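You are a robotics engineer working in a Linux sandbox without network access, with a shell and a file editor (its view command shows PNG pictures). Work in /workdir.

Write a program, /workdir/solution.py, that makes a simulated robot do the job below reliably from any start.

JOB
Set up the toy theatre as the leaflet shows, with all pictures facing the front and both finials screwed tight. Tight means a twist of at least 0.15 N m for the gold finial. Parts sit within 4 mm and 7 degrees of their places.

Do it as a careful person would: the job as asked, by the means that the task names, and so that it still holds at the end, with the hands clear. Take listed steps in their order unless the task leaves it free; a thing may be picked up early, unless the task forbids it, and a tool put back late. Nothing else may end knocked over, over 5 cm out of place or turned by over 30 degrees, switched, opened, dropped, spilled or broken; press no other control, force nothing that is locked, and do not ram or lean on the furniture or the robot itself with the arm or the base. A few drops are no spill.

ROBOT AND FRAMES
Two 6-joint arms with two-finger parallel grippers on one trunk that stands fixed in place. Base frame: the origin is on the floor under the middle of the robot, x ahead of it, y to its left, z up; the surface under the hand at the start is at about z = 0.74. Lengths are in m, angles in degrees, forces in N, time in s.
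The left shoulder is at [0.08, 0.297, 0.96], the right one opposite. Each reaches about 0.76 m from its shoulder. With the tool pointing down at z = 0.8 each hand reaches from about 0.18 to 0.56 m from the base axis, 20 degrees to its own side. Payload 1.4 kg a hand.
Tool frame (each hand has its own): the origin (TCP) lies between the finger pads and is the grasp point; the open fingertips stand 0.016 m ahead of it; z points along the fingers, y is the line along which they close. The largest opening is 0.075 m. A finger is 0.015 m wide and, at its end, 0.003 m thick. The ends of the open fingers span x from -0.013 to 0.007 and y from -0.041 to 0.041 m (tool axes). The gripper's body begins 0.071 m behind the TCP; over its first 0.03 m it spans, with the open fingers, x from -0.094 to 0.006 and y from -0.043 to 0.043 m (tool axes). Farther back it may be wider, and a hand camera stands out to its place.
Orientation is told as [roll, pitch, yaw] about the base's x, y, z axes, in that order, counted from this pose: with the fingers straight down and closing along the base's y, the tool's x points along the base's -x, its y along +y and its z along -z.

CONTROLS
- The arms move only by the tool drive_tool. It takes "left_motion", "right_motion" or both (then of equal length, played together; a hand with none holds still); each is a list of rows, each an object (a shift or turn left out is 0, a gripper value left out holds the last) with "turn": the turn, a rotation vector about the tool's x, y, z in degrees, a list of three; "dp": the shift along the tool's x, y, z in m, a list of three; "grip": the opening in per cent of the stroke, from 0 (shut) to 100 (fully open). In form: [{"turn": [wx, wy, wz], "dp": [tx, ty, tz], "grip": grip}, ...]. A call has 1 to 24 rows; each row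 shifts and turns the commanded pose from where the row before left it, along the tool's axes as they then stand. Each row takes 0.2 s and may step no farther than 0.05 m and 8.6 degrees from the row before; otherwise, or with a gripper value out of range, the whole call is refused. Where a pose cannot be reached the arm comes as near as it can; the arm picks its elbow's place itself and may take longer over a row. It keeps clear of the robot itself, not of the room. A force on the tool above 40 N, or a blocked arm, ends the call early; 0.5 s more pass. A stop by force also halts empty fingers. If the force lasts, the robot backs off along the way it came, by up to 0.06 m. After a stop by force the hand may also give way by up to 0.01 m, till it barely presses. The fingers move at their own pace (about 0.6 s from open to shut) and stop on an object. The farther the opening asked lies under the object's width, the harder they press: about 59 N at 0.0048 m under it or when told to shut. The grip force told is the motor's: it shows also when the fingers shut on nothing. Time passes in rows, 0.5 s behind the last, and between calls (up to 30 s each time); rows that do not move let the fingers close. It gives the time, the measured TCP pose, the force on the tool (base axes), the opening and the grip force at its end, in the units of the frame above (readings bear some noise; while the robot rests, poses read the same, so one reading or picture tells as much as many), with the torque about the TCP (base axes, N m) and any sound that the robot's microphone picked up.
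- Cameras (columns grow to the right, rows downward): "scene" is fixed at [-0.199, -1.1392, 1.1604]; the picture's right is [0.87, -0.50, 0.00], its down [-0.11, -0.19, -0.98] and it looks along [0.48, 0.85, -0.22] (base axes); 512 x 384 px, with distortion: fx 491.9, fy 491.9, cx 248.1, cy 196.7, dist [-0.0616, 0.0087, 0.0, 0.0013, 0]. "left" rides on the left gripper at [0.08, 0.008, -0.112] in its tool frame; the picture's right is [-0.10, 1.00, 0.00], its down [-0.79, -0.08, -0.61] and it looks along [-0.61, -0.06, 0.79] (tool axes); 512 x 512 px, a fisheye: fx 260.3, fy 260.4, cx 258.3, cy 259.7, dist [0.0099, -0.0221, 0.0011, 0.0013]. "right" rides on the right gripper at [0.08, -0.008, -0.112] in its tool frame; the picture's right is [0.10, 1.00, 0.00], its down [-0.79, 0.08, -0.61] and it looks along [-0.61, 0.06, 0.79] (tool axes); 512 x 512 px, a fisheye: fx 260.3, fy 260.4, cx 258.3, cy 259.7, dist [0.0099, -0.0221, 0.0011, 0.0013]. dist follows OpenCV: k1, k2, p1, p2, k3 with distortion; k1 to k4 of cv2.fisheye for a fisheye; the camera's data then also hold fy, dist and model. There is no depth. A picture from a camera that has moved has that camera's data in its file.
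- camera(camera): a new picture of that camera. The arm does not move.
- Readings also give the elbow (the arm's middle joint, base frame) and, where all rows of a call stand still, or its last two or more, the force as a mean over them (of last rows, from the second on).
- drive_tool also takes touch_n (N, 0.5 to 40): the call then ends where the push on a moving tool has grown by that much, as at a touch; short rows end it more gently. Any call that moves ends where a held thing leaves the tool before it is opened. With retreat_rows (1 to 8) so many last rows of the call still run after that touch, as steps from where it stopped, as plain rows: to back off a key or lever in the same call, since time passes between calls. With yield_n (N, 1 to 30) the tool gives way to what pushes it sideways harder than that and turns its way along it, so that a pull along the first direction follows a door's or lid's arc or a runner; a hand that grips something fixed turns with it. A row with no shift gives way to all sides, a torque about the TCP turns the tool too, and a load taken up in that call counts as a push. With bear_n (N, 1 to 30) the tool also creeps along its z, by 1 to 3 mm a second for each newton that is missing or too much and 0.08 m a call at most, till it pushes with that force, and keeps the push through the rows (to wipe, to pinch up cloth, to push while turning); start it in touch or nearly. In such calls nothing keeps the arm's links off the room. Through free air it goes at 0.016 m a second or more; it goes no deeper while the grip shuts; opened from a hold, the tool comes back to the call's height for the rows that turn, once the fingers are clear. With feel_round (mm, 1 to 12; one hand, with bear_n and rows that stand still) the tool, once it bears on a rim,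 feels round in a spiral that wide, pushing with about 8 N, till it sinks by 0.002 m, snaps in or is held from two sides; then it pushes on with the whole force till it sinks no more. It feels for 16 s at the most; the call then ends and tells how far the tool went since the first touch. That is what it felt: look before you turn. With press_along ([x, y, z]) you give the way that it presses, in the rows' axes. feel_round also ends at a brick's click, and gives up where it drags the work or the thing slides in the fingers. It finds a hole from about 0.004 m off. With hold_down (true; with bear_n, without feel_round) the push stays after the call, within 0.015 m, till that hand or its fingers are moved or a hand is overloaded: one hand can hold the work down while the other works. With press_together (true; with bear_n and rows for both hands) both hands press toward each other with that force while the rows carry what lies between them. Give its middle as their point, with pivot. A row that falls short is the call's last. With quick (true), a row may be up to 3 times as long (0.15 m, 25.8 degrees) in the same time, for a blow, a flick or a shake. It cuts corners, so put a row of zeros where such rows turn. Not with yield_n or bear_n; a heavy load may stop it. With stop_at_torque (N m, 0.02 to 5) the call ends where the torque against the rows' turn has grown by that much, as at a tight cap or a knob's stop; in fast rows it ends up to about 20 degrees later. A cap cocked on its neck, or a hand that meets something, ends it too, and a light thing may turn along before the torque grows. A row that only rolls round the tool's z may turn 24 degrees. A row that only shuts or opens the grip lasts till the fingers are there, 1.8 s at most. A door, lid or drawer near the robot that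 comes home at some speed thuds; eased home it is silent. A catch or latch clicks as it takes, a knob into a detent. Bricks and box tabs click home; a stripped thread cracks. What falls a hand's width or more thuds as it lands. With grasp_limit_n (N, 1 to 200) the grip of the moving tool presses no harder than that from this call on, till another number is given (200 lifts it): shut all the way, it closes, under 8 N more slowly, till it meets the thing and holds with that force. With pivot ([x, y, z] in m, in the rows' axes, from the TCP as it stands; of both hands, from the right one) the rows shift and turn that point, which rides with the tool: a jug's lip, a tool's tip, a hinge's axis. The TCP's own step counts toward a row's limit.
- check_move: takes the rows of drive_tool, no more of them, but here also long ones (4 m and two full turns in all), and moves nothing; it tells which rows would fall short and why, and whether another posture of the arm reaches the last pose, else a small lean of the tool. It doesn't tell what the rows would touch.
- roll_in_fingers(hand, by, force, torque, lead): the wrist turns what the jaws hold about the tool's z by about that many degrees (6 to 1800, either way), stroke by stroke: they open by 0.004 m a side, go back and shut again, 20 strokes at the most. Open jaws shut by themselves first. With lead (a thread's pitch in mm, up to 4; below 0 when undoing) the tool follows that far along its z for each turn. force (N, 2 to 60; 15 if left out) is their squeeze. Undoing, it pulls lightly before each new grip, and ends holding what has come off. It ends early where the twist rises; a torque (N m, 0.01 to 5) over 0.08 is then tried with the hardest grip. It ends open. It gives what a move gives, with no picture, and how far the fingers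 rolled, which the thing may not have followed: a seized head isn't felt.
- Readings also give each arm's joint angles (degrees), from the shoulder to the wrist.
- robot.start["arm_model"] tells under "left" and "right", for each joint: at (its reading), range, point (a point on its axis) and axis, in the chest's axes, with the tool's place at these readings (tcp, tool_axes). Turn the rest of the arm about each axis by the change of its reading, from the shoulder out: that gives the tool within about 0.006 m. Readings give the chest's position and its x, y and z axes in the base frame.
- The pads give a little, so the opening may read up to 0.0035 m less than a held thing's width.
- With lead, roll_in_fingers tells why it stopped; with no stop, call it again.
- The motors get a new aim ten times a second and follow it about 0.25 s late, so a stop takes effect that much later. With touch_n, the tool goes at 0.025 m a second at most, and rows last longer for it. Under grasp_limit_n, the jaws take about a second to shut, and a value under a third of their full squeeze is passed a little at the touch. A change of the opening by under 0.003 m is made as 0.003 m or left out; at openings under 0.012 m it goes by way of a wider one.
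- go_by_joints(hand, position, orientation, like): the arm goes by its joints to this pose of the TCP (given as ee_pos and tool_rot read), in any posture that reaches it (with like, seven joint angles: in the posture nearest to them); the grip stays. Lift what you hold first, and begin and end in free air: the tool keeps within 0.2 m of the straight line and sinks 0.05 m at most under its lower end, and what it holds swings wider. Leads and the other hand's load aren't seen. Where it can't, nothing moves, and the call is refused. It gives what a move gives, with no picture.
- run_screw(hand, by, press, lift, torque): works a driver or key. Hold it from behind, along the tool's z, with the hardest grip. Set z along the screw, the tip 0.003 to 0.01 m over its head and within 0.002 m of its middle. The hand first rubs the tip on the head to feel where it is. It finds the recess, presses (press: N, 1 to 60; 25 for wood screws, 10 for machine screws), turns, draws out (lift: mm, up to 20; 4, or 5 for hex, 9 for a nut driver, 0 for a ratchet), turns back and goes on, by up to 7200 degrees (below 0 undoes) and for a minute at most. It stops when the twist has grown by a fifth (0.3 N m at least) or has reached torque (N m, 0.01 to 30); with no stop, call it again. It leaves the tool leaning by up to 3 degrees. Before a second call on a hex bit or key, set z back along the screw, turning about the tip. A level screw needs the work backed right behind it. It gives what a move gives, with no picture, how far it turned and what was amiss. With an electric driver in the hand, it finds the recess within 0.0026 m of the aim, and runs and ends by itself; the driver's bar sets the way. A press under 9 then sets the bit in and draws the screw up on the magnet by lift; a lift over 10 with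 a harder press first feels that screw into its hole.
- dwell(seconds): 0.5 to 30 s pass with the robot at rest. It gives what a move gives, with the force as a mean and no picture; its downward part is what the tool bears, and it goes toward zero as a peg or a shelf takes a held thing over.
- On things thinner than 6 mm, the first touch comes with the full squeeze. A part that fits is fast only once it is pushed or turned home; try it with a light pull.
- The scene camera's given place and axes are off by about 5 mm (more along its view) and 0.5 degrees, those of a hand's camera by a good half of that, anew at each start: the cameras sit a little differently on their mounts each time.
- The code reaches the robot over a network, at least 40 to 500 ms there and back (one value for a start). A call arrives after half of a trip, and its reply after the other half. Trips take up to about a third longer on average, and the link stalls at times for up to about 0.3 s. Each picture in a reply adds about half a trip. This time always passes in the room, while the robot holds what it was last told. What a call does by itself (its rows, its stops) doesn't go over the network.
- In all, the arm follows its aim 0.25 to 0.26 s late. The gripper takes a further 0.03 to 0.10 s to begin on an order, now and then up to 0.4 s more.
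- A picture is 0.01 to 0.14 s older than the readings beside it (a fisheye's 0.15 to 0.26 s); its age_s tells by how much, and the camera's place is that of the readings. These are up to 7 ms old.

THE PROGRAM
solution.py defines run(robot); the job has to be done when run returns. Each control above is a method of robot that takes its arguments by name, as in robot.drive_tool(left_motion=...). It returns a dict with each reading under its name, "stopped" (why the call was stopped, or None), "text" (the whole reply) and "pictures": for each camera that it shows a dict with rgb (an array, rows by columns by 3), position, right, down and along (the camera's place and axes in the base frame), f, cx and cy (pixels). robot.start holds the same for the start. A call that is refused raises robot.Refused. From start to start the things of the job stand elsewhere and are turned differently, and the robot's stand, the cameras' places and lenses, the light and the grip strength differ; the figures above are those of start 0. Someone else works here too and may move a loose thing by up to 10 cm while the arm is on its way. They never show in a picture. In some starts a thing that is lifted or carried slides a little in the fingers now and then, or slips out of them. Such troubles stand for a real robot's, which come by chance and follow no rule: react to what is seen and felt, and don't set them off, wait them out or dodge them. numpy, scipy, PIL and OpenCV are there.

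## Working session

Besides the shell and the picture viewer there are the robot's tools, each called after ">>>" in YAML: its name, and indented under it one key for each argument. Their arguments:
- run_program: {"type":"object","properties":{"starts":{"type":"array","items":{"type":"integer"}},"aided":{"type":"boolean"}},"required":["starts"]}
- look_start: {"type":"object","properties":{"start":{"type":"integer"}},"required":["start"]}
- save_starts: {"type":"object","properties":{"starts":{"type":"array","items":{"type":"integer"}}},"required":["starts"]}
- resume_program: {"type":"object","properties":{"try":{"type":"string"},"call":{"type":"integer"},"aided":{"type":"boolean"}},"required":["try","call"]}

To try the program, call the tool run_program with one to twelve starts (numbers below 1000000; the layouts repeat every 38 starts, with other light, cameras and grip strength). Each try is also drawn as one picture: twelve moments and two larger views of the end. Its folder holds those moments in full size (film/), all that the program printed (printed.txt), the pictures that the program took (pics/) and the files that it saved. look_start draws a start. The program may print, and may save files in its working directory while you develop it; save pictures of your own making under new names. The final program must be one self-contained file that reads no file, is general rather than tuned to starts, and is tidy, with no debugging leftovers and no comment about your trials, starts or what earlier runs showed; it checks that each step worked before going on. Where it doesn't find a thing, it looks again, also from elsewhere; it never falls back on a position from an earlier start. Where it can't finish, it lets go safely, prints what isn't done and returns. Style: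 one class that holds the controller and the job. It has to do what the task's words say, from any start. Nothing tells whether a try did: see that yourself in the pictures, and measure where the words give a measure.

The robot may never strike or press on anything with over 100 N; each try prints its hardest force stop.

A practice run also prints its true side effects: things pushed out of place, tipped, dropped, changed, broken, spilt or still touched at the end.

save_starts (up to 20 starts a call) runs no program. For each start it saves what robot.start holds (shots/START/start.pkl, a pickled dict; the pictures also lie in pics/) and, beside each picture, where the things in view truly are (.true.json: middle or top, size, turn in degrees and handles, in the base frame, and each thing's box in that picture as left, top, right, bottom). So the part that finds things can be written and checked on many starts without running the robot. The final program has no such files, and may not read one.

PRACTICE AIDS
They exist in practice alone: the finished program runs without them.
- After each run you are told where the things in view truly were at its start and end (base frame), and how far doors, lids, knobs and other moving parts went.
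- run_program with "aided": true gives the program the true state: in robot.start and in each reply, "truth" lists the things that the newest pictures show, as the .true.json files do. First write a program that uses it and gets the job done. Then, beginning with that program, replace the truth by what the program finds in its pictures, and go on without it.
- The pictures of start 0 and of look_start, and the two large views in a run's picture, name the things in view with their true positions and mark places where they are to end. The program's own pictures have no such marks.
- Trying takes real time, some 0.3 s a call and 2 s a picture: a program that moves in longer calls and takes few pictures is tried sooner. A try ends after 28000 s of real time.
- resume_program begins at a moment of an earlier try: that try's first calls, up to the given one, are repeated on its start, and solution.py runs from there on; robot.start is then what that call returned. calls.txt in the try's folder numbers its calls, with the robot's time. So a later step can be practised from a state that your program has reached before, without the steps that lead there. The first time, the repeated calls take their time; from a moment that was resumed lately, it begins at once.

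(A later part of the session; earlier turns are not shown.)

```bash
cd /workdir && sed -n 1,520p dev/job.py
```

```text
from plan import *


# ---------------------------------------------------------------- the controller and the job

DETOUR_COST = 2.0  # of a handover, and at least of any other extra move
FAIR_COST = 6.0  # a dearer plan is worth rearranging things for
FIRM_TWIST, ENOUGH_TWIST = 0.27, 0.2  # N m on a finial
FINIAL_OPENING = 0.036
THREAD_HEIGHT = 5.8 * MM  # how far a finial runs down its stud
SURVEYS = (  # stretches of the board and the table round it (x, y in mm): where things usually lie, then the rest
    (((-190, 60), (-420, -160)), ((-20, 190), (-420, -160)), ((-200, 150), (-200, 100))),
    (((-200, 30), (-200, 150)), ((-200, 150), (120, 420)), ((-150, 200), (-520, -300))),
    (((60, 200), (-200, 200)), ((-200, 150), (-420, -100)), ((-200, 150), (0, 350))),
)


class TheatreBuilder:
    def __init__(self, robot):
        self.robot = robot
        self.chance = np.random.default_rng(0)
        self.hands = [make_hand(name, robot.start) for name in ('left', 'right')]
        self.left, self.right = self.hands
        self.board = frame('board', None, pose((0.6, 0, TABLE_HEIGHT + 24 * MM)), board_model())
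        self.stage = frame('stage', self.board, pose(), stage_model())
        self.table = frame('table', self.board, pose(), table_model())
        self.parts = make_parts()
        self.setbacks = (RuntimeError, robot.Refused)
        self.optics = {}

    def other(self, hand):
        return self.right if hand is self.left else self.left

    def holder(self, part):
        return next((hand for hand in self.hands if hand.held is part), None)

    def nodes(self):
        return [self.board, self.stage, self.table] + [part for part in self.parts if part.parent is not None]

    # ------------------------------------------------------------ moving

    def call(self, control, **arguments):
        reply = getattr(self.robot, control)(**arguments)
        for hand in self.hands:
            take_readings(hand, reply)
        return reply

    def drive(self, hand, aims, **options):
        """Commands the hand through these poses; says whether it stopped short, which only an option may make it do."""
        rows = []
        for aim in aims:
            whole = twist_to(hand.aim, aim)
            for left in range(int(max(length(whole[:3]) / 0.048, length(whole[3:]) / (8.5 * DEG))) + 1, 0, -1):
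                step = twist_to(hand.aim, aim) / left
                shift, turn = step[:3].round(4), (step[3:] / DEG).round(2)
                rows.append({'dp': shift.tolist(), 'turn': turn.tolist()})
                hand.aim = nudge(hand.aim, np.r_[shift, turn * DEG])
        for start in range(0, len(rows), 24):
            reply = self.call('drive_tool', **{hand.name + '_motion': rows[start:start + 24]}, **options)
            if reply['stopped']:
                hand.aim = hand.read
                if not options:
                    raise RuntimeError(reply['stopped'])
                return True
        return False

    def glide(self, hand, aim, step):
        """Moves the command along a straight line and lets the arm settle."""
        twist = twist_to(hand.aim, aim)
        count = int(max(length(twist[:3]) / step, length(twist[3:]) / (step * 4))) + 1
        self.drive(hand, nudge(hand.aim, np.r_[1:count + 1, count][:, None] / count * twist))

    def move(self, hand, goal, step=0.006):
        """Moves the tool along a straight line to a true pose, leading each joint by its friction."""
        joints, lags = joints_for(hand, goal)[0], lags_of(hand)
        pace = np.clip((joints - hand.joints) / (0.15 * DEG), -1, 1)
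        self.glide(hand, to_links(hand, joints + pace * JOINT_LAGS + (1 - np.abs(pace)) * lags).tool, step)

    def settle(self, hand, goal):
        """Moves the tool a short way to a true pose, and makes up for it if it comes to rest beside that."""
        aim = goal
        for _ in range(3):
            miss = goal[:3, 3] - hand.tool.pose[:3, 3]
            if length(miss) < 1.5 * MM:
                break
            self.move(hand, aim, 0.004)
            aim = shifted(aim, 0.7 * np.clip(goal[:3, 3] - hand.tool.pose[:3, 3], -3 * MM, 3 * MM))

    def sweep(self, hand, tools, **options):
        """Moves the tool through true poses that lie close together; says whether it stopped short."""
        joints = joints_for(hand, tools)[0]
        pace = np.clip(np.diff(joints, axis=0, prepend=hand.joints[None]) / (0.15 * DEG), -1, 1)
        aims = to_links(hand, joints + pace * JOINT_LAGS).tool
        return self.drive(hand, [*aims, aims[-1], aims[-1]], **options)

    def set_opening(self, hand, opening):
        self.call('drive_tool', **{hand.name + '_motion': [{'grip': float(np.clip(opening / 0.075, 0, 1) * 100)}]})

    def room(self, without=()):
        """What the arms have to keep clear of."""
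        skin = np.concatenate([apply(world(node), node.model.skin) for node in self.nodes()
                               if node not in (self.table, self.left.held, self.right.held, *without)])
        return Thing(board=self.board.pose, table=world(self.table),
                     things=cKDTree(skin[skin[:, 2] > TABLE_HEIGHT + 5 * MM], balanced_tree=False))

    def balls(self, hand):
        """Balls that fill the gripper and what it holds."""
        return gripper_balls(hand.opening, apply(inverse(hand.tool.pose) @ world(hand.held), hand.held.model.skin)
                             if hand.held else ())

    def body(self, hand):
        return arm_balls(hand, hand.joints[None], hand.tool.pose[None], self.balls(hand))

    def crossing(self, hand, tools):
        """How far the hand would reach across the other one at these poses."""
        return hand.side * (self.other(hand).tool.pose[1, 3] - tools[..., 1, 3])

    def route(self, hand, goal):
        """Joint angles along a free way to the true pose; None if there is none."""
        room, gripper, other = self.room(), self.balls(hand), self.body(self.other(hand))
        ends = np.array([hand.joints, joints_for(hand, goal)[0]])
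        tips = true_tool(hand, ends)[:, :3, 3]

        def gaps(joints):
            balls = arm_balls(hand, joints, true_tool(hand, joints), gripper)
            return np.minimum(gaps_in(room, *balls), gaps_between(*balls, other) - 0.012)

        end_gaps = gaps(ends)

        def free(joints):
            near = end_gaps + 0.3 * cdist(true_tool(hand, joints)[:, :3, 3], tips) - 1.5 * MM
            return gaps(joints) > np.minimum(0.02, near.min(1))

        def between(first, second):
            return np.linspace(first, second, int(length((second - first) * JOINT_LEVERS) / 0.01) + 3)

        stops = ends
        blocked = set()
        for wander in (0, 0.05, 0.08, 0.12, 0.16):
            if wander:
                tools = true_tool(hand, ends[0] + np.clip(self.chance.uniform(-0.3, 1.3, (150, 1)), 0, 1) * (ends[1] - ends[0]))
                tools = nudge(tools, np.c_[np.zeros((150, 3)), self.chance.normal(0, 3 * wander, (150, 3))])
                tools[:, :3, 3] += self.chance.normal((-0.3, 0, 1), 0.7, (150, 3)) * wander
                joints, spare = joints_for(hand, tools)
                joints = joints[spare > 3 * DEG][:50]
                stops = np.r_[stops, joints[free(joints)]] if len(joints) else stops
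            costs = cdist(stops * JOINT_LEVERS, stops * JOINT_LEVERS) + 0.03
            for first, second in blocked:
                costs[first, second] = costs[second, first] = 0
            for _ in range(60):
                way, before = [1], dijkstra(costs, indices=0, return_predecessors=True)[1]
                while way[0] > 0:
                    way.insert(0, before[way[0]])
                if way[0] < 0:
                    break
                legs = [(first, second, between(stops[first], stops[second])) for first, second in zip(way, way[1:])]
                closed = next(((first, second) for first, second, joints in legs
                               if not (free(joints[1::4]).all() and free(joints).all())), None)
                if closed is None:
                    return np.concatenate([joints for _, _, joints in legs])
                blocked.add(closed)
                costs[closed] = costs[closed[::-1]] = 0

    def travel(self, hand, goal):
        """Takes the tool round all known things to a true pose; says whether it got there."""
        way = self.route(hand, goal)
        if way is None:
            return False
        steps = twist_to(*(to_links(hand, joints).tool for joints in (way[:-1], way[1:])))
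        rows = np.r_[0, np.cumsum(np.max([length(steps[:, :3]) / 0.04, length(steps[:, 3:]) / (7.5 * DEG),
                                          np.abs(np.diff(way, axis=0)).max(1) / (9 * DEG)], 0) + 1e-9)]
        count = int(rows[-1]) + 3
        pace = np.minimum(1, 0.38 * np.minimum(np.arange(count) + 1, count - np.arange(count)))
        joints = np.array([np.interp(np.cumsum(pace) / pace.sum() * rows[-1], rows, angles) for angles in way.T]).T
        self.drive(hand, to_links(hand, joints).tool)
        return True

    # ------------------------------------------------------------ looking

    def view_of(self, hand, picture):
        blinds = [node for each in self.hands for node in (each.tool, *each.fingers)]
        self.optics[hand.name] = view = make_view(picture, hand.eye, blinds)
        view.hand = hand
        return view

    def snap(self, hand):
        return self.view_of(hand, self.robot.camera(camera=hand.name)['pictures'][hand.name])

    def align(self, views, loose=(), stage_doubt=(0.5, 0.2)):
        """Fits the hands that took the views, the stage and the loose nodes (node, uncertainty) to the pictures.

        The result tells whether the pictures bore the fit out; if not, nothing is changed."""
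        free = [(view.hand.tool, tool_doubt(view.hand)) for view in views] + [(self.stage, spread_flat(*stage_doubt)), *loose]
        before = [node.pose for node, _ in free]
        wanted = [self.board, self.stage] + [node for node, _ in loose if node is not self.board]
        result = fit(views, self.nodes(), wanted, free)
        result.good = all(count > 80 and share > 0.45 for count, share in result.by_view)
        if not result.good:
            for (node, _), place in zip(free, before):
                node.pose = place
            return result
        for k, view in enumerate(views):
            own = slice(6 * k, 6 * k + 6)
            learn_errors(view.hand, free[k][1], result.values[own], result.covariance[own, own])
        return result

    def keep(self, view):
        """The view as it stays when the hands move on."""
        return Thing(**{**vars(view), 'eye': frozen(view.eye), 'blinds': [frozen(node) for node in view.blinds]})

    def aim(self, hand, points, distance, elevation, apart=(), avoid=()):
        """Takes the hand to where its camera sees the points from about this distance and elevation.

        It prefers directions that differ from those of the cameras 'apart', and leaves room for the arms 'avoid'."""
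        target = points.mean(0)
        azimuths, slopes, rolls, ups, sides = self.chance.uniform((-150, 15, -70, 8, -25), (150, 85, 70, 42, 25), (9000, 5)).T * DEG
        ranges = distance * (1 + self.chance.random(len(slopes)) ** 2)
        sights = spin(azimuths[:, None] * Z) @ spin(slopes[:, None] * Y)
        cameras = pose(target - ranges[:, None] * sights[:, :, 0], sights @ spin(rolls[:, None] * X)
                       @ spin(sides[:, None] * Z - ups[:, None] * Y) @ np.c_[Y, Z, X])
        tools = cameras @ inverse(hand.eye.pose)
        joints, spare = joints_for(hand, tools)
        costs = (((slopes - elevation) / (25 * DEG)) ** 2 + (np.hypot(ups - 22 * DEG, sides) / (25 * DEG)) ** 2
                 + 0.3 * np.abs(rolls) + 4 * np.log(ranges / distance) + 1.5 * length((joints - hand.joints) * JOINT_LEVERS)
                 + 30 * np.maximum(self.crossing(hand, tools), 0))
        for place in apart:
            costs += 2.5 * np.exp(-(length(sights[:, :, 0] - unit(target - place)) / 0.6) ** 2)
        order = np.argsort(costs)
        order = order[spare[order] > 5 * DEG]
        room, gripper, resting_at, offers = self.room(), self.balls(hand), hand.tool.pose, []
        lens = self.optics[hand.name]
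        for some in np.split(order, range(30, len(order), 30)):
            if len(some) == 0 or len(offers) > 2 and costs[some[0]] > sorted(offers)[0][0]:
                break
            balls = arm_balls(hand, joints[some], tools[some], gripper)
            gaps = np.min([gaps_in(room, *balls)] + [gaps_between(*balls, arm) - 0.025
                                                      for arm in (self.body(self.other(hand)), *avoid)], 0)
            for k in some[gaps > 0.024]:
                hand.tool.pose = tools[k]
                pixels = project(lens, points)
                depths = look_along(lens, pixels, self.nodes())[2]
                seen = in_picture(lens, pixels, 15) & (depths > length(points - cameras[k, :3, 3]) - 0.025)
                offers.append((costs[k] + 6 * (1 - seen.mean()), k))
        hand.tool.pose = resting_at
        return any(self.travel(hand, tools[k]) for _, k in sorted(offers)[:3])

    def look(self, hands, loose=()):
        """Takes pictures and fits the scene to them; a fit that fails is tried again with more doubt."""
        for stage_doubt in ((0.5, 0.2), (3.5, 1.2), (8, 3), (20, 8)):
            views = [self.snap(hand) for hand in hands]
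            result = self.align(views, loose, stage_doubt)
            if result.good:
                break
            for hand in hands:
                hand.doubts = hand.doubts + np.diag(ERROR_SIZES ** 2) / 4
        result.views = [self.keep(view) for view in views]
        if result.good and not shows(result, self.stage):
            self.refit(self.stage, result, world(self.stage), spread_flat(15, 8), 0.25)
        return result

    def refit(self, node, result, guess, doubt, margin):
        """Fits the node alone to the result's views from this pose on; it stays there if it shows better by the margin."""
        name, before, node.pose = node.name, node.pose, inverse(world(node.parent)) @ guess
        trial = fit(result.views, self.nodes(), [node], [(node, doubt)])
        if trial.share[name] > result.share[name] + margin and trial.count[name] > 0.7 * result.count[name]:
            result.share[name], result.count[name] = trial.share[name], trial.count[name]
        else:
            node.pose = before

    # ------------------------------------------------------------ finding things

    def board_in(self, view, hints):
        """The board's pose in the axes of the tool that took the view; None if the view doesn't show it."""
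        floor = frame('floor', None, pose(TABLE_HEIGHT * Z), shape(box((150, 900), (-700, 700), (5, 6), 'table', exact=False)))
        patch = shape(box((-84, 84), (-114, 114), (0, 18), 'red', 'wood'), box((-120, 120), (-150, 150), (0, 0.1), 'board'))
        places = suggest(backdrop(view, [floor]), patch, [Z], np.arange(-30, 31, 6) * DEG, 2)
< truncated lines 277-280 >
...ubt in (2, 1, 0.5):
                    free = [(tool, min(doubt, 1) * tool_doubt(view.hand)), (self.board, doubt * spread_flat(12, 2.5))]
                    result = fit([view], self.nodes(), [self.board, self.stage], free)
                if result.share['stage'] > 0.5 and result.share['board'] > 0.45:
                    offers.append((result.by_view[0][1], inverse(tool.pose) @ self.board.pose))
        return max(offers, key=lambda offer: offer[0])[1]

    def lock_on_board(self, views):
        """Finds the board in each view, and lets the hands share what they disagree by; returns how many saw it."""
        def level(values):
            return pose((*values[:2], self.board.pose[2, 3]), spin(values[2] * Z))

        def errors(values):
            return [np.linalg.solve(tool_doubt(hand), twist_to(hand.tool.pose, level(values) @ inverse(place)))
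                    for hand, place in seen.values()]

        seen, hints = {}, []
        for view in (*views, views[0]):
            place = None if view.hand.name in seen else self.board_in(view, hints)
            if place is not None:
                seen[view.hand.name] = view.hand, place
                values = least_squares(lambda values: np.concatenate(errors(values)), (0.45, 0, 0)).x
                hints = [level(values + (0, 0, turn * DEG)) for turn in (0, -5, 5)]
        if seen:
            for (hand, _), error in zip(seen.values(), errors(values)):
                learn_errors(hand, tool_doubt(hand), error, 0.1 * np.eye(6))
                hand.tool.pose = true_tool(hand, hand.joints)
            self.board.pose = level(values)
        return len(seen)

    def find_board(self):
        """Finds the board in the first pictures, or else in new ones; the table stays where it is from then on."""
        views = [self.view_of(hand, self.robot.start['pictures'][hand.name]) for hand in self.hands]
        for view in views:
            fit([view], view.hand.fingers, view.hand.fingers, [(view.eye, spread(3, 0.3))])
        if self.lock_on_board(views) < 2:
            self.seek_board()
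        self.table.parent, self.table.pose = None, self.board.pose

    def seek_board(self):
        """Looks for the board with both hands from above."""
        counts = []
        for x, y in ((0.33, 0.2), (0.38, 0.14), (0.27, 0.3)):
            for hand in self.hands:
                self.shut_idle(hand)
                self.travel(hand, pose((x, y * hand.side, TABLE_HEIGHT + 0.26), spin(-15 * DEG * Y) @ TOOL_DOWN))
            counts.append(self.lock_on_board([self.snap(hand) for hand in self.hands]))
            if counts[-1] == 2:
                return
        if not any(counts):
            raise RuntimeError("the board with the stage isn't found")

    def locate(self, parts, views):
        """Puts these parts where the views show them; returns those that they don't show."""
        usual = [(part, self.board.pose @ home) for part in parts for home in part.homes]
        last = [(part.guide, world(part)) for part in parts if part.parent is not None]
        for part in parts:
            part.parent = None
        known, missing = self.nodes(), list(parts)
        backs = [backdrop(view, known) for view in views]
        offers = [(*weigh(views, known, part.model, place), part) for part, place in usual]
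        for first in {id(part.guide): part for part in parts}.values():
            seen = [weigh(views, known, guide, place) for guide, place in last if guide is first.guide]
            for _, place in seen + sightings(backs, known, first.guide, first.ups)[:8]:
                offers += [(*reading, part) for part in parts if part.guide is first.guide
                           for reading in readings_of(views, known, part, place)]
        while offers:
            score, place, part = max(offers, key=lambda offer: offer[0])
            if score < 0.8:
                break
            if part.kind == 'finial' and place[2, 2] > 0.9:
                place = pose(place[:3, 3])
            part.parent = self.board if over_board(apply(inverse(self.board.pose) @ place, part.model.middle), 0) else self.table
            part.pose = inverse(part.parent.pose) @ place
            missing.remove(part)
            offers = [(*weigh(views, self.nodes(), other.model, there), other)
                      if worth > 0.55 and length(there[:3, 3] - place[:3, 3]) < part.model.radius + other.model.radius
                      else (worth, there, other) for worth, there, other in offers
                      if other is not part and not clash(part, place, other, there)]
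        return missing

    def scan(self, xs, ys, apart):
        """A view of this stretch of the board (mm) from another side than the views 'apart'; or none."""
        points = apply(self.board.pose, np.mgrid[xs[0]:xs[1]:5j, ys[0]:ys[1]:5j, -15:0:1j].reshape(3, -1).T * MM)
        for hand in sorted(self.hands, key=lambda hand: (hand.held is not None, hand.side * (-100 - np.mean(ys)))):
            self.shut_idle(hand)
            if self.aim(hand, points, 0.3, 65 * DEG, [view.eye.pose[:3, 3] for view in apart]):
                result = self.look([hand])
                return result.views if result.good else []
        return []

    def search(self, parts, near=()):
        """Finds these parts: it looks round the points 'near', and at more and more of the table."""
        views = []
        first = [(around(x, 110), around(y, 110)) for x, y, _ in apply(inverse(self.board.pose), np.reshape(near, (-1, 3))) / MM]
        for stretches in ((*first, *SURVEYS[0]), (*first, *SURVEYS[1]), SURVEYS[2]):
            for xs, ys in stretches:
                views += self.scan(xs, ys, views)
            if not views:
                self.seek_board()
                continue
            parts = self.locate(parts, views)
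            if not parts:
                break

    def scattered(self):
        """The parts that are still to be installed and don't stand in racks."""
        return [part for part in self.parts if part.kind != 'cutout' and not part.done]

    # ------------------------------------------------------------ choosing holds

    def target(self, part):
        """The part's place on the stage; for a part that other parts bear, as these stand."""
        strays = np.array([apply(bearer.pose @ inverse(bearer.place) @ part.place, foot) - apply(part.place, foot)
                           for bearer, foot in zip(part.bearers, part.feet) if bearer.parent is self.stage] or [0 * Z])
        slant = (strays[-1, 0] - strays[0, 0]) / 0.2
        return world(self.stage) @ shifted(part.place, strays.mean(0) * (1, 1, 0)) @ turned(slant * Z)

    def stroke(self, hand, part, grip):
        """The longest clockwise turn, in steps, through which the hand can take the finial on its stud with this grip."""
        turns = turned(-np.arange(0, 720, 6)[:, None] * DEG * Z)
        tools = self.target(part) @ turns @ grip
        joints, spare = joints_for(hand, tools)
        free = (spare > 4 * DEG) & (joints_for(hand, shifted(tools, 0.025 * Z))[1] > 2 * DEG)
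        balls = arm_balls(hand, joints[free], tools[free], gripper_balls(FINIAL_OPENING))
        free[free] = gaps_in(self.room([part]), *balls, 4 * MM) > 1.5 * MM
        runs = ndimage.label(free)[0]
        return turns[free & (runs == np.bincount(runs, free).argmax())]

    def goal_costs(self, hand, part, grips):
        place = self.target(part)
        slants = np.arccos(np.clip(-(place @ grips.poses)[:, 2, 2], -1, 1))
        if part.kind != 'finial':
            return grip_costs(hand, part, grips, place, self.room([part]), 4.5 * MM) + (slants / (50 * DEG)) ** 2
        _, firsts, kinds = np.unique(np.round(grips.poses[:, 2, :3], 2), return_index=True, return_inverse=True, axis=0)
        steps = np.array([len(self.stroke(hand, part, grip)) for grip in grips.poses[firsts]])[kinds.ravel()]
        return np.where((steps > 12) & (slants < 50 * DEG), grips.costs + 50 / (steps + 1) + (slants / (25 * DEG)) ** 2, np.inf)

    def source_costs(self, hand, part, grips):
        """What each grip costs where the part lies, and its skew: a long part that lies loose rolls into line as the fingers shut."""
        loose = part.kind in ('post', 'arch') and world(part)[2, 2] < 0.93
        angles = np.array([0, -12, 12, -24, 24] if loose else [0]) * DEG
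        rolls = turned(np.outer(angles, Z if part.kind == 'post' else Y))
        skews, room = pose(grips.middles) @ rolls[:, None] @ pose(-grips.middles), self.room([part])
        costs = np.array([grip_costs(hand, part, grips, world(part), room, 7 * MM, skew)
                          + np.where(grips.rolls | (angle == 0), (angle / (18 * DEG)) ** 2, np.inf) for skew, angle in zip(skews, angles)])
        return costs.min(0), skews[costs.argmin(0), np.arange(len(grips.costs))]

    def meeting(self, part, giver, taker):
        """A pose in the air at which the part can pass from one hold to the other; None if there is none."""
        if part.kind == 'finial' or not holds_agree(giver, taker, part.model):
            return None
        axes = Rotation.random(12000, random_state=self.chance).as_matrix()
        spot = np.array([min(0.36, self.board.pose[0, 3] - 0.12), self.board.pose[1, 3] / 2, TABLE_HEIGHT + 0.13])
        strays = self.chance.normal((0, 0, 0.03), (0.04, 0.06, 0.04), (len(axes), 3))
        places = pose(spot + strays - axes @ (giver.pose[:3, 3] + taker.pose[:3, 3]) / 2, axes)
        costs = length(strays) / 0.1
        for hold in (giver, taker):
            spare = to_joints(hold.hand, places @ hold.pose)[1]
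            costs += np.where(spare > 10 * DEG, 3 * np.exp(-np.abs(spare) / (15 * DEG)), np.inf)
        room = self.room([part])
        for k in np.argsort(costs)[:min(25, np.isfinite(costs).sum())]:
            arms, gaps = [], []
            for hold in (giver, taker):
                tools = places[k] @ hold.pose @ pose(np.array([0 * Z, -0.05 * Z]))
                joints, spare = joints_for(hold.hand, tools)
                load = apply(inverse(hold.pose), part.model.skin)
                gaps += [gaps_in(room, *arm_balls(hold.hand, joints, tools, gripper_balls(hold.width + 0.02, load))) - 0.02,
                         spare - 5 * DEG]
                arms.append(arm_balls(hold.hand, joints, tools, PALM_BALLS))
            if np.min(gaps) > 0 and min(gaps_between(*arms[0], arms[1]).min(), gaps_between(*arms[1], arms[0]).min()) > 0.015:
                return places[k]

    def plan(self, part):
        """The cheapest chain of holds that takes the part to the stage, and the poses at which it changes hands."""
        grips = part.grips
        ends = {hand.name: self.goal_costs(hand, part, grips) for hand in self.hands}
        firsts = []
        for hand in self.hands:
            if hand.held is part:
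                now = Thing(poses=inverse(part.pose)[None], widths=np.array([hand.width]), costs=np.zeros(1))
                firsts.append((shortlist(hand, now, now.costs, 1)[0], 0, self.goal_costs(hand, part, now)[0]))
            elif part is not self.other(hand).held:
                costs, skews = self.source_costs(hand, part, grips)
                for hold in shortlist(hand, grips, costs, 10) + shortlist(hand, grips, costs + ends[hand.name], 2):
                    hold.skew = skews[hold.index]
                    firsts.append((hold, costs[hold.index], ends[hand.name][hold.index] - grips.costs[hold.index]))
        lasts = {hand.name: shortlist(hand, grips, ends[hand.name], 12) for hand in self.hands}
        middles = {hand.name: shortlist(hand, grips, grips.costs + self.chance.random(len(grips.costs)), 40) for hand in self.hands}
        chains = []
        for first, cost, rest in firsts:
            own, other = first.hand.name, self.other(first.hand).name
            chains.append((cost + rest, [first]))
            chains += [(cost + DETOUR_COST + ends[other][last.index], [first, last]) for last in lasts[other]]
            chains += [(cost + 2 * DETOUR_COST + grips.costs[middle.index] + ends[own][last.index], [first, middle, last])
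                       for middle in middles[other] for last in lasts[own][:4]]
        meetings = {}
        for cost, holds in sorted(chains, key=lambda chain: chain[0]):
            if cost == np.inf:
                break
            for giver, taker in zip(holds, holds[1:]):
                if (id(giver), id(taker)) not in meetings:
                    meetings[id(giver), id(taker)] = self.meeting(part, giver, taker)
                taker.meeting = meetings[id(giver), id(taker)]
                if taker.meeting is None:
                    break
            else:
                return cost, holds
        return np.inf, []

    def outlook(self, part):
        """What the part will cost to install once the parts before it stand on the stage."""
        with supposing(*[(each, self.stage, each.place) for each in self.parts[:self.parts.index(part)]
                         if each.parent is not self.stage and not each.kind == part.kind == 'finial']):
            return self.plan(part)[0]

    def free_spots(self, part, ups):
        """Poses in which the part can rest on the board, clear of other things; those near its place come first."""
        spots = pose(self.chance.uniform((-0.17, -0.36, -0.018), (0.12, 0.36, -0.018), (9000, 3)),
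                     spin(self.chance.integers(12, size=(9000, 1)) * 30 * DEG * Z))
        spots = spots @ np.resize([resting(part.model, up) for up in ups], spots.shape)
        skins = apply(spots, part.model.skin[thin_out(part.model.skin, 0.01)])
        inside = over_board(skins, 5 * MM).all(1)
        gaps = self.room([part]).things.query(apply(self.board.pose, skins[inside]), distance_upper_bound=0.1)[0].min(1)
        spots = spots[inside][gaps > 9 * MM]
        spots = spots[np.argsort(length(spots[:, :2, 3] - part.place[:2, 3]) - 6 * np.minimum(gaps[gaps > 9 * MM], 0.035))]
        sides = spots[:, :3, 0] * (part.kind != 'finial')
        return self.board.pose @ spots[thin_out(np.c_[spots[:, :2, 3] / 0.04, sides], 1)]

    def shelf(self, part):
        """The best way to put the part aside: what that and installing it from there cost, the hold and the spot."""
        offers, room, spots = [], self.room([part]), self.free_spots(part, part.rests)[:60]
        for hand in self.hands:
            takes, skews = self.source_costs(hand, part, part.grips)
            some = np.argsort(takes)[:min(400, np.isfinite(takes).sum())]
            grips = Thing(poses=part.grips.poses[some], widths=part.grips.widths[some], costs=takes[some])
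            for spot in spots if len(some) else ():
                costs = grip_costs(hand, part, grips, spot, room, 7 * MM)
                if costs.min() < np.inf:
                    hold = shortlist(hand, grips, costs, 1)[0]
                    hold.skew = skews[some[hold.index]]
```

```bash
cd /workdir && sed -n 520,800p dev/job.py
```

```text
                    hold.skew = skews[some[hold.index]]
                    offers.append((costs.min() + 10 * length(spot[:2, 3] - self.target(part)[:2, 3]), costs.min(), hold, spot))
        ways = []
        for _, cost, hold, spot in sorted(offers, key=lambda offer: offer[0])[:12]:
            with supposing((part, self.board, inverse(self.board.pose) @ spot)):
                ways.append((cost + self.outlook(part), hold, spot))
            if sum(way[0] < np.inf for way in ways) == 4:
                break
        return min(ways, key=lambda way: way[0], default=(np.inf, None, None))

    def swung(self, hand, pull):
        """The board's pose once this hand has pulled its handle so far: it swings about the other handle."""
        pivot = pose(-hand.side * HANDLE_Y * Y)
        return self.board.pose @ pivot @ turned(hand.side * pull / (2 * HANDLE_Y) * Z) @ inverse(pivot)

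    def pulled(self, hand):
        """How much nearer to the robot the handle on this side is than it was at first."""
        return -apply(inverse(self.table.pose) @ self.board.pose, hand.side * HANDLE_Y * Y)[0]

    # ------------------------------------------------------------ handling

    def shut_idle(self, hand):
        if hand.held is None and hand.opening > 2 * MM:
            self.set_opening(hand, 0)

    def park(self, hand):
        """Takes the hand out of the way to its own side; says whether it got there."""
        spots = [pose((x, y * hand.side, TABLE_HEIGHT + z), TOOL_DOWN) for x, y, z in ((0.27, 0.36, 0.23), (0.22, 0.45, 0.2))]
        if any(self.travel(hand, spot) for spot in spots):
            return True
        self.withdraw(hand)
        return any(self.travel(hand, spot) for spot in spots)

    def reach(self, hand, goal):
        """Takes the tool to a true pose; the other hand makes way if it has to."""
        other = self.other(hand)
        there = arm_balls(hand, joints_for(hand, goal[None])[0], goal[None], self.balls(hand))
        if other.held is None and (self.crossing(hand, goal) > 0 or gaps_between(*there, self.body(other))[0] < 0.04):
            self.park(other)
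        if self.travel(hand, goal):
            return
        if other.held is None:
            self.park(other)
        if not any(self.travel(hand, goal) for _ in range(2)):
            raise RuntimeError(f'the {hand.name} hand finds no free way')

    def standoff(self, hand, goal, way):
        """How far the tool has to go from this pose in this direction to be clear of everything."""
        distances = np.arange(0.03, 0.125, 0.01)
        tools = shifted(goal, distances[:, None] * way)
        joints, spare = joints_for(hand, tools)
        gaps = gaps_in(self.room(), *arm_balls(hand, joints, tools, self.balls(hand)))
        return distances[np.argmax(np.cumprod((spare > 2 * DEG) & (gaps > 0)) * np.minimum(gaps, 0.018) - 0.02 * distances)]

    def withdraw(self, hand):
        """Takes the hand straight out from between things: upward with its load, else backward."""
        way = Z if hand.held else way_out(hand.tool.pose)
        self.move(hand, shifted(hand.tool.pose, self.standoff(hand, hand.tool.pose, way) * way))

    def doubt(self, part, hands, scale):
        """How far the part may be from where it was last seen."""
        upright = world(part)[2, 2] > 0.98
        if self.holder(part):
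            slip = scale * (1 if any(part is not hand.held for hand in hands) else 0.15)
            tips = 0.2 * scale if part.kind == 'finial' else (0.8, 2.5 * slip, 0.8)
            return spread_about(part, (1.5 * slip, 0.4, 1.5 * slip), tips, world(part.parent))
        if part.kind == 'finial' and upright:
            return spread_about(part, 1.5 * scale, 0.2)
        if part.kind in ('cutout', 'post') and upright:
            return spread_about(part, 0.5 * scale, scale * np.array([1.5 if part.kind == 'post' else 0.4, 2, 0.7]), world(part))
        return spread_about(part, 1.5 * scale, 2 * scale)

    def guesses(self, part, before, share):
        """Other poses that the part may have taken: shifted, turned in the fingers, sunk into its place, leaning in its rack."""
        others = [world(part.parent) @ before] if share < 0.7 else []
        if self.holder(part):
            others += [part.parent.pose @ turned(angle * DEG * Y) @ before for angle in (-50, -25, 25, 50) if share < 0.45]
        elif length(self.misses(part)).max() < 0.02:
            others += [self.target(part)]
        elif part.kind == 'cutout' and world(part)[2, 2] > 0.98:
            others += [self.board.pose @ part.homes[0] @ turned(angle * DEG * Y) for angle in (-4, 4)]
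        return others

    def watch(self, part, hands, scale=1):
        """Looks at the part and brings its pose up to date; if it doesn't show there, it looks again round about."""
        before = part.pose
        for doubt in (scale, 6):
            bearers = [(each, self.doubt(each, hands, 0.5)) for each in part.bearers if each.parent is self.stage]
            result = self.look(hands, [(part, self.doubt(part, hands, doubt)), *bearers])
            if result.good:
                for guess in self.guesses(part, before, result.share[part.name]):
                    self.refit(part, result, guess, self.doubt(part, hands, 3), 0.12 if self.holder(part) else 0.04)
                if shows(result, part):
                    return result
            part.pose = before
        raise RuntimeError(f"the {part.name} isn't seen where it should be")

    def squeeze(self, hand, width, name):
        """Shuts the hand on a thing of this width."""
        self.set_opening(hand, 0)
        hand.width = width
        if abs(hand.opening - width + MM) > 2.5 * MM + 0.1 * width:
            raise RuntimeError(f'the fingers missed the {name}')

    def close_in(self, part, hold, grip, way, start, hands):
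        """Brings the open hand from this distance to its hold on the part, looking as it goes, and takes the part."""
        def short_of(distance):
            goal = world(part) @ grip
            return shifted(goal, distance * way(goal))

        hand = hold.hand
        self.reach(hand, short_of(start))
        for distance in (*np.arange(start - 0.02, 0.012, -0.025), 0):
            self.watch(part, hands)
            self.move(hand, short_of(distance))
        self.watch(part, hands)
        if length(hand.tool.pose[:3, 3] - short_of(0)[:3, 3]) > 2 * MM:
            self.move(hand, short_of(0))
        self.squeeze(hand, hold.width, part.name)
        slide = twist_to(hold.pose, inverse(world(part)) @ hand.tool.pose) * (1, 0, 1, 0, 1, 0)
        part.parent, part.pose, hand.held = hand.tool, inverse(nudge(hold.pose, slide)), part

    def take(self, part, hold):
        hand, goal = hold.hand, world(part) @ hold.skew @ hold.pose
        self.set_opening(hand, hold.width + 14 * MM)
        self.close_in(part, hold, hold.skew @ hold.pose, way_out, self.standoff(hand, goal, way_out(goal)), [hand])

    def hand_over(self, part, giver, hold):
        self.reach(giver, hold.meeting @ inverse(part.pose))
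        self.set_opening(hold.hand, hold.width + 0.02)
        self.close_in(part, hold, hold.pose, lambda tool: -tool[:3, 2], 0.05, self.hands)
        giver.held = None
        self.set_opening(giver, giver.width + 0.02)
        self.move(giver, giver.tool.pose @ pose(-0.05 * Z))

    def let_go(self, hand, parent):
        attach(hand.held, parent)
        hand.held = None
        self.set_opening(hand, hand.width + 9 * MM)

    def set_down(self, hand, spot):
        """Puts the hand's load down on the board in this pose."""
        part = hand.held
        goal = spot @ inverse(part.pose)
        self.reach(hand, shifted(goal, self.standoff(hand, goal, Z) * Z))
        for height in (0.015, -1.5 * MM):
            self.watch(part, [hand])
            self.move(hand, shifted(spot, height * Z) @ inverse(part.pose), 0.004)
        self.let_go(hand, self.board)
        part.pose = inverse(self.board.pose) @ spot
        self.withdraw(hand)

    def shelve(self, part, limit=np.inf):
        """Puts the part aside if it costs less than this limit to install it that way; says whether it did."""
        cost, hold, spot = self.shelf(part)
        if cost < limit:
            self.take(part, hold)
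            self.withdraw(hold.hand)
            self.set_down(hold.hand, spot)
        return cost < limit

    def handle_hold(self, hand, pull):
        """The best hold on the board's handle for this pull, and its cost."""
        grips, costs = handle_grips(hand), 0
        for place in (self.board.pose, self.swung(hand, 1.15 * pull)):
            with supposing((self.board, None, place)):
                costs = costs + grip_costs(hand, self.board, grips, place, self.room([self.board]), 0.008)
        return costs.min(), Thing(pose=grips.poses[costs.argmin()], width=grips.widths[0])

    def drag_board(self, hand, pull):
        """Swings one end of the board toward the robot, or back, by its handle."""
        cost, hold = self.handle_hold(hand, pull)
        if cost == np.inf:
            raise RuntimeError(f"the {hand.name} hand can't take the board by its handle")
        goal, sliding = self.pulled(hand) + pull, [(self.board, spread_flat(3, 0.6))]
        self.set_opening(hand, hold.width + 0.016)
        grip = self.board.pose @ hold.pose
        way = way_out(grip)
        self.reach(hand, shifted(grip, self.standoff(hand, grip, way) * way))
        for distance in (0.025, 0):
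            self.look([hand])
            self.move(hand, shifted(grip, distance * way))
        self.squeeze(hand, hold.width, "board's handle")
        for _ in range(24):
            step = np.clip(goal - self.pulled(hand), -0.02, 0.02)
            if abs(step) < 6 * MM or length(hand.aim[:3, 3] - hand.read[:3, 3]) > 0.07:
                break
            self.glide(hand, self.swung(hand, step) @ inverse(self.board.pose) @ hand.aim, 0.003)
            self.board.pose = self.swung(hand, (hold.pose - inverse(self.board.pose) @ hand.tool.pose)[0, 3])
            self.look([hand], sliding)
        self.move(hand, self.board.pose @ hold.pose, 0.003)
        self.set_opening(hand, hold.width + 0.016)
        self.withdraw(hand)
        self.look(self.face_stage(60 * DEG), sliding)
        if abs(goal - self.pulled(hand)) > 0.025:
            raise RuntimeError("the board doesn't follow the hand")

    def face_stage(self, elevation):
        """Points the hands' cameras at the stage and what stands on it; returns the hands that see it."""
        points = np.concatenate([apply(world(node), node.model.skin[::150]) for node in self.nodes()
                                 if self.stage in (node, node.parent)])
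        hands = []
        for hand in self.hands:
            self.shut_idle(hand)
            if self.aim(hand, points, 0.32, elevation, [world(each.eye)[:3, 3] for each in hands]):
                hands.append(hand)
        return hands or self.hands

    def pull_board(self, hand, pull):
        """Brings the board nearer, or takes it back; what its front edge would push off the table is put aside first."""
        for part in self.scattered():
            if part.parent is not None:
                skin = apply(inverse(self.board.pose) @ world(part), part.model.skin)
                low = skin[(skin[:, 2] < -0.021) & (skin[:, 0] < -0.17)]
                if (pull * (hand.side * low[:, 1] + HANDLE_Y) / (2 * HANDLE_Y) > 0.012).any():
                    self.shelve(part)
        self.drag_board(hand, pull)
        self.search(self.scattered())

    def return_board(self):
        for hand in self.hands:
            if self.pulled(hand) > 0.025:
                self.drag_board(hand, -self.pulled(hand))

    def make_way(self, part, cost):
        """Rearranges things if the part then costs clearly less to install; says whether it did."""
        if part.kind != 'cutout' and self.shelve(part, cost - DETOUR_COST):
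            return True
        for other in self.scattered():
            if other is not part and other.parent in (self.board, self.table):
                with supposing((other, None, other.pose)):
                    easier = self.plan(part)[0] < cost - 2 * DETOUR_COST
                if easier and self.shelve(other):
                    return True
        offers = [(cost, None, 0)]
        for hand in self.hands:
            for pull in (0.06, 0.11, 0.16, -self.pulled(hand)):
                if abs(pull) > 0.04 and sum(map(self.pulled, self.hands)) + pull < 0.24:
                    with supposing((self.board, None, self.swung(hand, pull))):
                        then = self.plan(part)[0]
                    offers.append((then + DETOUR_COST + 15 * max(pull, 0) + 0.3 * self.handle_hold(hand, pull)[0], hand, pull))
        _, hand, pull = min(offers, key=lambda offer: offer[0])
        if hand:
            self.pull_board(hand, pull)
        return hand is not None

    # ------------------------------------------------------------ fitting parts

    def misses(self, part):
        """How far the part's feet are from their places, in the stage's axes."""
        return (apply(world(part), part.feet) - apply(self.target(part), part.feet)) @ world(self.stage)[:3, :3]

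    def threaded(self, part):
        """Whether the part is a finial that stands free on its stud."""
        return part.kind == 'finial' and not self.holder(part) and (np.abs(self.misses(part)) < (0.006, 0.006, 0.01)).all()

    def seated(self, part):
        misses = self.misses(part)
        turn = spin_of((inverse(self.target(part)) @ world(part))[:3, :3]) * (1, 1, part.kind != 'finial')
        return np.abs(misses[:, 2]).max() < 3.5 * MM and length(misses[:, :2]).max() < 4 * MM and length(turn) < 6 * DEG

    def above(self, part, height):
        """The pose of the tool that holds the part at this height over its place."""
        return shifted(self.target(part), height * Z) @ inverse(part.pose)

    def stand_by(self, part, hand, tools):
        """Sends the other hand to watch the part's place, clear of these poses of the tool; returns the hands that see it."""
        watcher = self.other(hand)
        middles, radii = arm_balls(hand, joints_for(hand, tools)[0], tools, self.balls(hand))
        points = np.r_[apply(self.target(part), part.feet) + part.depth * Z, apply(world(part), part.model.skin[::200])]
        self.shut_idle(watcher)
        if self.aim(watcher, points, 0.19, 35 * DEG, [world(hand.eye)[:3, 3]], [(each[None], radii) for each in middles]):
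            return [hand, watcher]
        self.park(watcher)
        return [hand]

    def touch(self, part, hand, hands, offset, look):
        """Lifts the part a little and sets it down again this far from its place; returns where its feet come to rest."""
        self.move(hand, self.above(part, part.depth + 7 * MM), 0.004)
        if look:
            self.watch(part, hands)
```

```bash
cd /workdir && sed -n 800,1054p dev/job.py
```

```text
            self.watch(part, hands)
        self.move(hand, shifted(self.above(part, 0), world(self.stage)[:3, :3] @ offset), 0.002)
        self.watch(part, hands)
        return self.misses(part)

    def peck(self, part, hand, hands):
        """Sets the part lightly on its opening till it sinks in, learning from each miss and trying round about.

        A finial sinks so little that it first stands beside its bore on the stud, to show the height of a miss."""
        aim, sunk, drift = (part.depth - 3.5 * MM) * Z, part.depth - 1.5 * MM, np.zeros(3)
        if part.kind == 'finial':
            inward = -5 * MM * np.sign(part.place[1, 3]) * Y
            rim = np.clip(self.touch(part, hand, hands, aim + inward - MM * Z, True)[0, 2], *around(part.depth, 2.5 * MM))
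            aim, sunk = (rim - 5 * MM) * Z, rim - 2.1 * MM
        for attempt in range(22):
            offset = 0.55 * MM * np.sqrt(max(attempt - 2, 0)) * spin(2.4 * attempt * Z) @ X - drift / (attempt + 0.7)
            misses = self.touch(part, hand, hands, aim + offset, part.bearers or attempt % 4 == 0)
            if misses[:, 2].max() < sunk and length(misses[:, :2]).max() < 6 * MM:
                return
            drift += np.clip(misses.mean(0) * (1, 1, 0) - offset, -3 * MM, 3 * MM)
        raise RuntimeError(f"the {part.name} doesn't go in")

    def insert(self, part, hand):
        """Carries the part to its place and starts it there; returns the hands that see it."""
        turns = np.eye(4)[None]
        if part.kind == 'finial':
            turns = self.stroke(hand, part, inverse(part.pose))
            if len(turns) == 0:
                raise RuntimeError(f"the {hand.name} hand can't turn the {part.name}")
            start = inverse(turns[len(turns) // 6])
            part.pose, turns = part.pose @ start, turns[::4] @ start
        goal = self.above(part, part.depth)
        self.reach(hand, shifted(goal, self.standoff(hand, goal, Z) * Z))
        self.watch(part, [hand])
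        hands = self.stand_by(part, hand, self.target(part) @ turns @ inverse(part.pose))
        self.watch(part, hands, 2)
        for height in np.arange(self.misses(part)[:, 2].min() - 0.022, part.depth + 0.013, -0.022):
            self.move(hand, self.above(part, height))
            self.watch(part, hands)
        self.peck(part, hand, hands)
        return hands

    def press_home(self, part, hand, hands):
        for press in (4, 8, 14):
            self.move(hand, self.above(part, -press * MM), 0.002)
            self.watch(part, hands)
            if self.misses(part)[:, 2].max() < 2.5 * MM:
                break
        self.move(hand, self.above(part, 0), 0.002)
        self.let_go(hand, self.stage)

    def regrip(self, part, hand, tool):
        """Shuts the fingers on the finial at this pose, or a little higher if they meet the arch as well."""
        for lift in (0, 2 * MM, 4 * MM):
            self.settle(hand, shifted(tool, lift * Z))
            self.squeeze(hand, hand.width, part.name)
            if hand.opening < hand.width:
                return
            self.set_opening(hand, FINIAL_OPENING)
        raise RuntimeError(f"the fingers don't get a clean hold on the {part.name}")

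    def tighten(self, part, hand, tools):
        """Turns the finial through these poses, step by step, till it resists firmly; says whether it does."""
        def twist_at(tool):
            self.sweep(hand, tool[None])
            return hand.twist

        frictions = ndimage.median_filter([twist_at(tool) for tool in tools[1:]], 3, mode='mirror')
        self.sweep(hand, tools[::-1])
        self.regrip(part, hand, tools[0])
        twists = []
        for tool, friction in zip(tools[1:], frictions):
            twists.append(twist_at(tool) - friction)
            if twists[-1] > FIRM_TWIST or np.sum(np.array(twists) > ENOUGH_TWIST) == 6:
                return True
        return False

    def screw(self, part, hand, hands):
        """Runs the finial that the hand holds on its stud down, stroke by stroke, and tightens it."""
        def stroke(press):
            stray = np.clip(self.misses(part)[0], (-3 * MM, -3 * MM, 0), (3 * MM, 3 * MM, THREAD_HEIGHT))
            return self.target(part) @ pose(stray - press * Z) @ turns @ grip

        def nearest(tools):
            return length(twist_to(hand.tool.pose, tools)[:, 3:]).argmin()

        grip = inverse(part.pose)
        turns = self.stroke(hand, part, grip)
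        attach(part, self.stage)
        hand.held = None
        resists = self.sweep(hand, stroke(3 * MM)[nearest(stroke(0)):], stop_at_torque=0.12)
        for count in range(800 // len(turns)):
            self.set_opening(hand, FINIAL_OPENING)
            self.sweep(hand, stroke(0)[nearest(stroke(0))::-1])
            if resists or count % 2 == 0:
                self.watch(part, hands)
            if not resists:
                self.regrip(part, hand, stroke(0)[0])
                resists = self.sweep(hand, stroke(1.5 * MM)[1:], stop_at_torque=0.12)
            elif self.tighten(part, hand, stroke(0)[:11]):
                self.set_opening(hand, FINIAL_OPENING)
                return
            else:
                resists = False
        raise RuntimeError(f"the {part.name} doesn't get tight")

    # ------------------------------------------------------------ the job

    def install(self, part):
        """Takes the part from wherever it is to its place, and checks that it sits there."""
        if part.parent is None:
            raise RuntimeError(f"the {part.name} isn't found")
        held = self.holder(part)
        if held or part.kind == 'finial' or not self.seated(part):
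            threaded = self.threaded(part)
            cost, holds = self.plan(part)
            for _ in range(3):
                if cost < FAIR_COST or held or threaded or not self.make_way(part, cost):
                    break
                cost, holds = self.plan(part)
            if not holds:
                if held:
                    self.put_away(part)
                raise RuntimeError(f'no hand can take the {part.name} to its place')
            hand = holds[-1].hand
            if not held:
                self.take(part, holds[0])
            if threaded:
                self.park(self.other(hand))
                hands = [hand]
            else:
                if not held:
                    self.withdraw(holds[0].hand)
                for giver, taker in zip(holds, holds[1:]):
                    self.hand_over(part, giver.hand, taker)
                hands = self.insert(part, hand)
            (self.screw if part.kind == 'finial' else self.press_home)(part, hand, hands)
            self.withdraw(hand)
            self.watch(part, hands)
            if not self.seated(part):
                raise RuntimeError(f"the {part.name} doesn't sit right")
        attach(part, self.stage)
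        part.done = True

    def put_away(self, part):
        """Sets the held part down on a free spot, on a side that it rests on if the hand can manage that."""
        hand = self.holder(part)
        grip = Thing(poses=inverse(part.pose)[None], widths=np.array([hand.width]), costs=np.zeros(1))
        room = self.room()
        for ups in (part.rests, [world(part)[2, :3]]):
            for spot in self.free_spots(part, ups):
                if grip_costs(hand, part, grip, spot, room, 4.5 * MM)[0] < np.inf:
                    return self.set_down(hand, spot)

    def recover(self, part):
        """Frees the hands after a setback and finds the loose parts again."""
        near = [apply(world(each), each.model.middle) for each in self.parts
                if each.parent and (each is part or self.holder(each))]
        for hand in self.hands:
            if hand.held and hand.opening < hand.width / 2:
                hand.held.parent, hand.held = None, None
            if not hand.held and hand.squeeze > 5 and hand.opening > 1.5 * MM:
                self.set_opening(hand, hand.opening + 9 * MM)
        for hand in sorted(self.hands, key=lambda hand: hand.held is not None):
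            self.withdraw(hand)
        if not (part and self.holder(part)):
            self.search([each for each in self.parts if not self.holder(each)
                         and (each is part or each.parent is None or each in self.scattered())], near)

    def persist(self, action, *part):
        """Does a step of the job, recovering from setbacks a few times."""
        for attempt in range(5):
            try:
                if attempt:
                    self.recover(*part or [None])
                return action(*part)
            except self.setbacks as setback:
                print('setback:', setback)
        raise RuntimeError('giving up')

    def clear_stage(self):
        """Puts aside what lies on the stage, or will be out of reach once the scenery stands."""
        for part in self.scattered():
            if part.parent is not None:
                x, y, z = apply(inverse(world(self.stage)) @ world(part), part.model.skin).T
                if ((np.abs(x) < 0.08) & (np.abs(y) < 0.11)).any() or (
                        part.kind != 'finial' and ((x > 0) & (np.abs(y) < 0.2)).any() and self.outlook(part) > 2 * FAIR_COST):
                    self.shelve(part)

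    def next_part(self):
        """The first part that isn't installed; of the two posts, one that can be taken, and the upper one."""
        waiting = [part for part in self.parts if not part.done]
        posts = [part for part in waiting if part.kind == 'post' and part.parent is not None]
        if waiting[0].kind != 'post' or len(posts) < 2:
            return waiting[0]
        return min(posts, key=lambda post: (self.plan(post)[0] == np.inf, -apply(world(post), post.model.middle)[2]))

    def inspect(self):
        """Looks the theatre over, from other sides too if need be, and takes back the parts that don't sit right."""
        doubtful = self.parts
        for elevation in (30, 50, 15):
            for part in doubtful:
                part.parent, part.pose = self.stage, part.place
            hands = self.face_stage(elevation * DEG)
            result = self.look(hands, [(part, self.doubt(part, hands, 1)) for part in doubtful])
            doubtful = [part for part in doubtful if not (result.good and shows(result, part) and self.seated(part))]
            if not doubtful:
                return
        for part in doubtful:
            part.done = False
        self.search(doubtful)

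    def stand_down(self):
        for hand in self.hands:
            with suppress(*self.setbacks):
                if hand.held or hand.squeeze < 5:
                    self.withdraw(hand)
                if hand.held:
                    self.put_away(hand.held)
        with suppress(*self.setbacks):
            self.return_board()
        for hand in self.hands:
            with suppress(*self.setbacks):
                self.park(hand)

    def prepare(self):
        self.find_board()
        for part in self.parts:
            part.grips = make_grips(part)
            if part.homes:
                part.parent, part.pose = self.board, part.homes[0]
        self.search(self.scattered())
        self.persist(self.clear_stage)

    def assemble(self):
        while not all(part.done for part in self.parts):
            self.persist(self.install, self.next_part())
        self.persist(self.return_board)
        self.persist(self.inspect)

    def build(self):
        try:
            self.prepare()
            self.assemble()
            if not all(part.done for part in self.parts):
                self.assemble()
        except self.setbacks as setback:
            print(setback)
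        self.stand_down()
        undone = [part.name for part in self.parts if not part.done]
        print('Not done: ' + ', '.join(undone) if undone else 'The theatre is set up.')


def run(robot):
    TheatreBuilder(robot).build()
```

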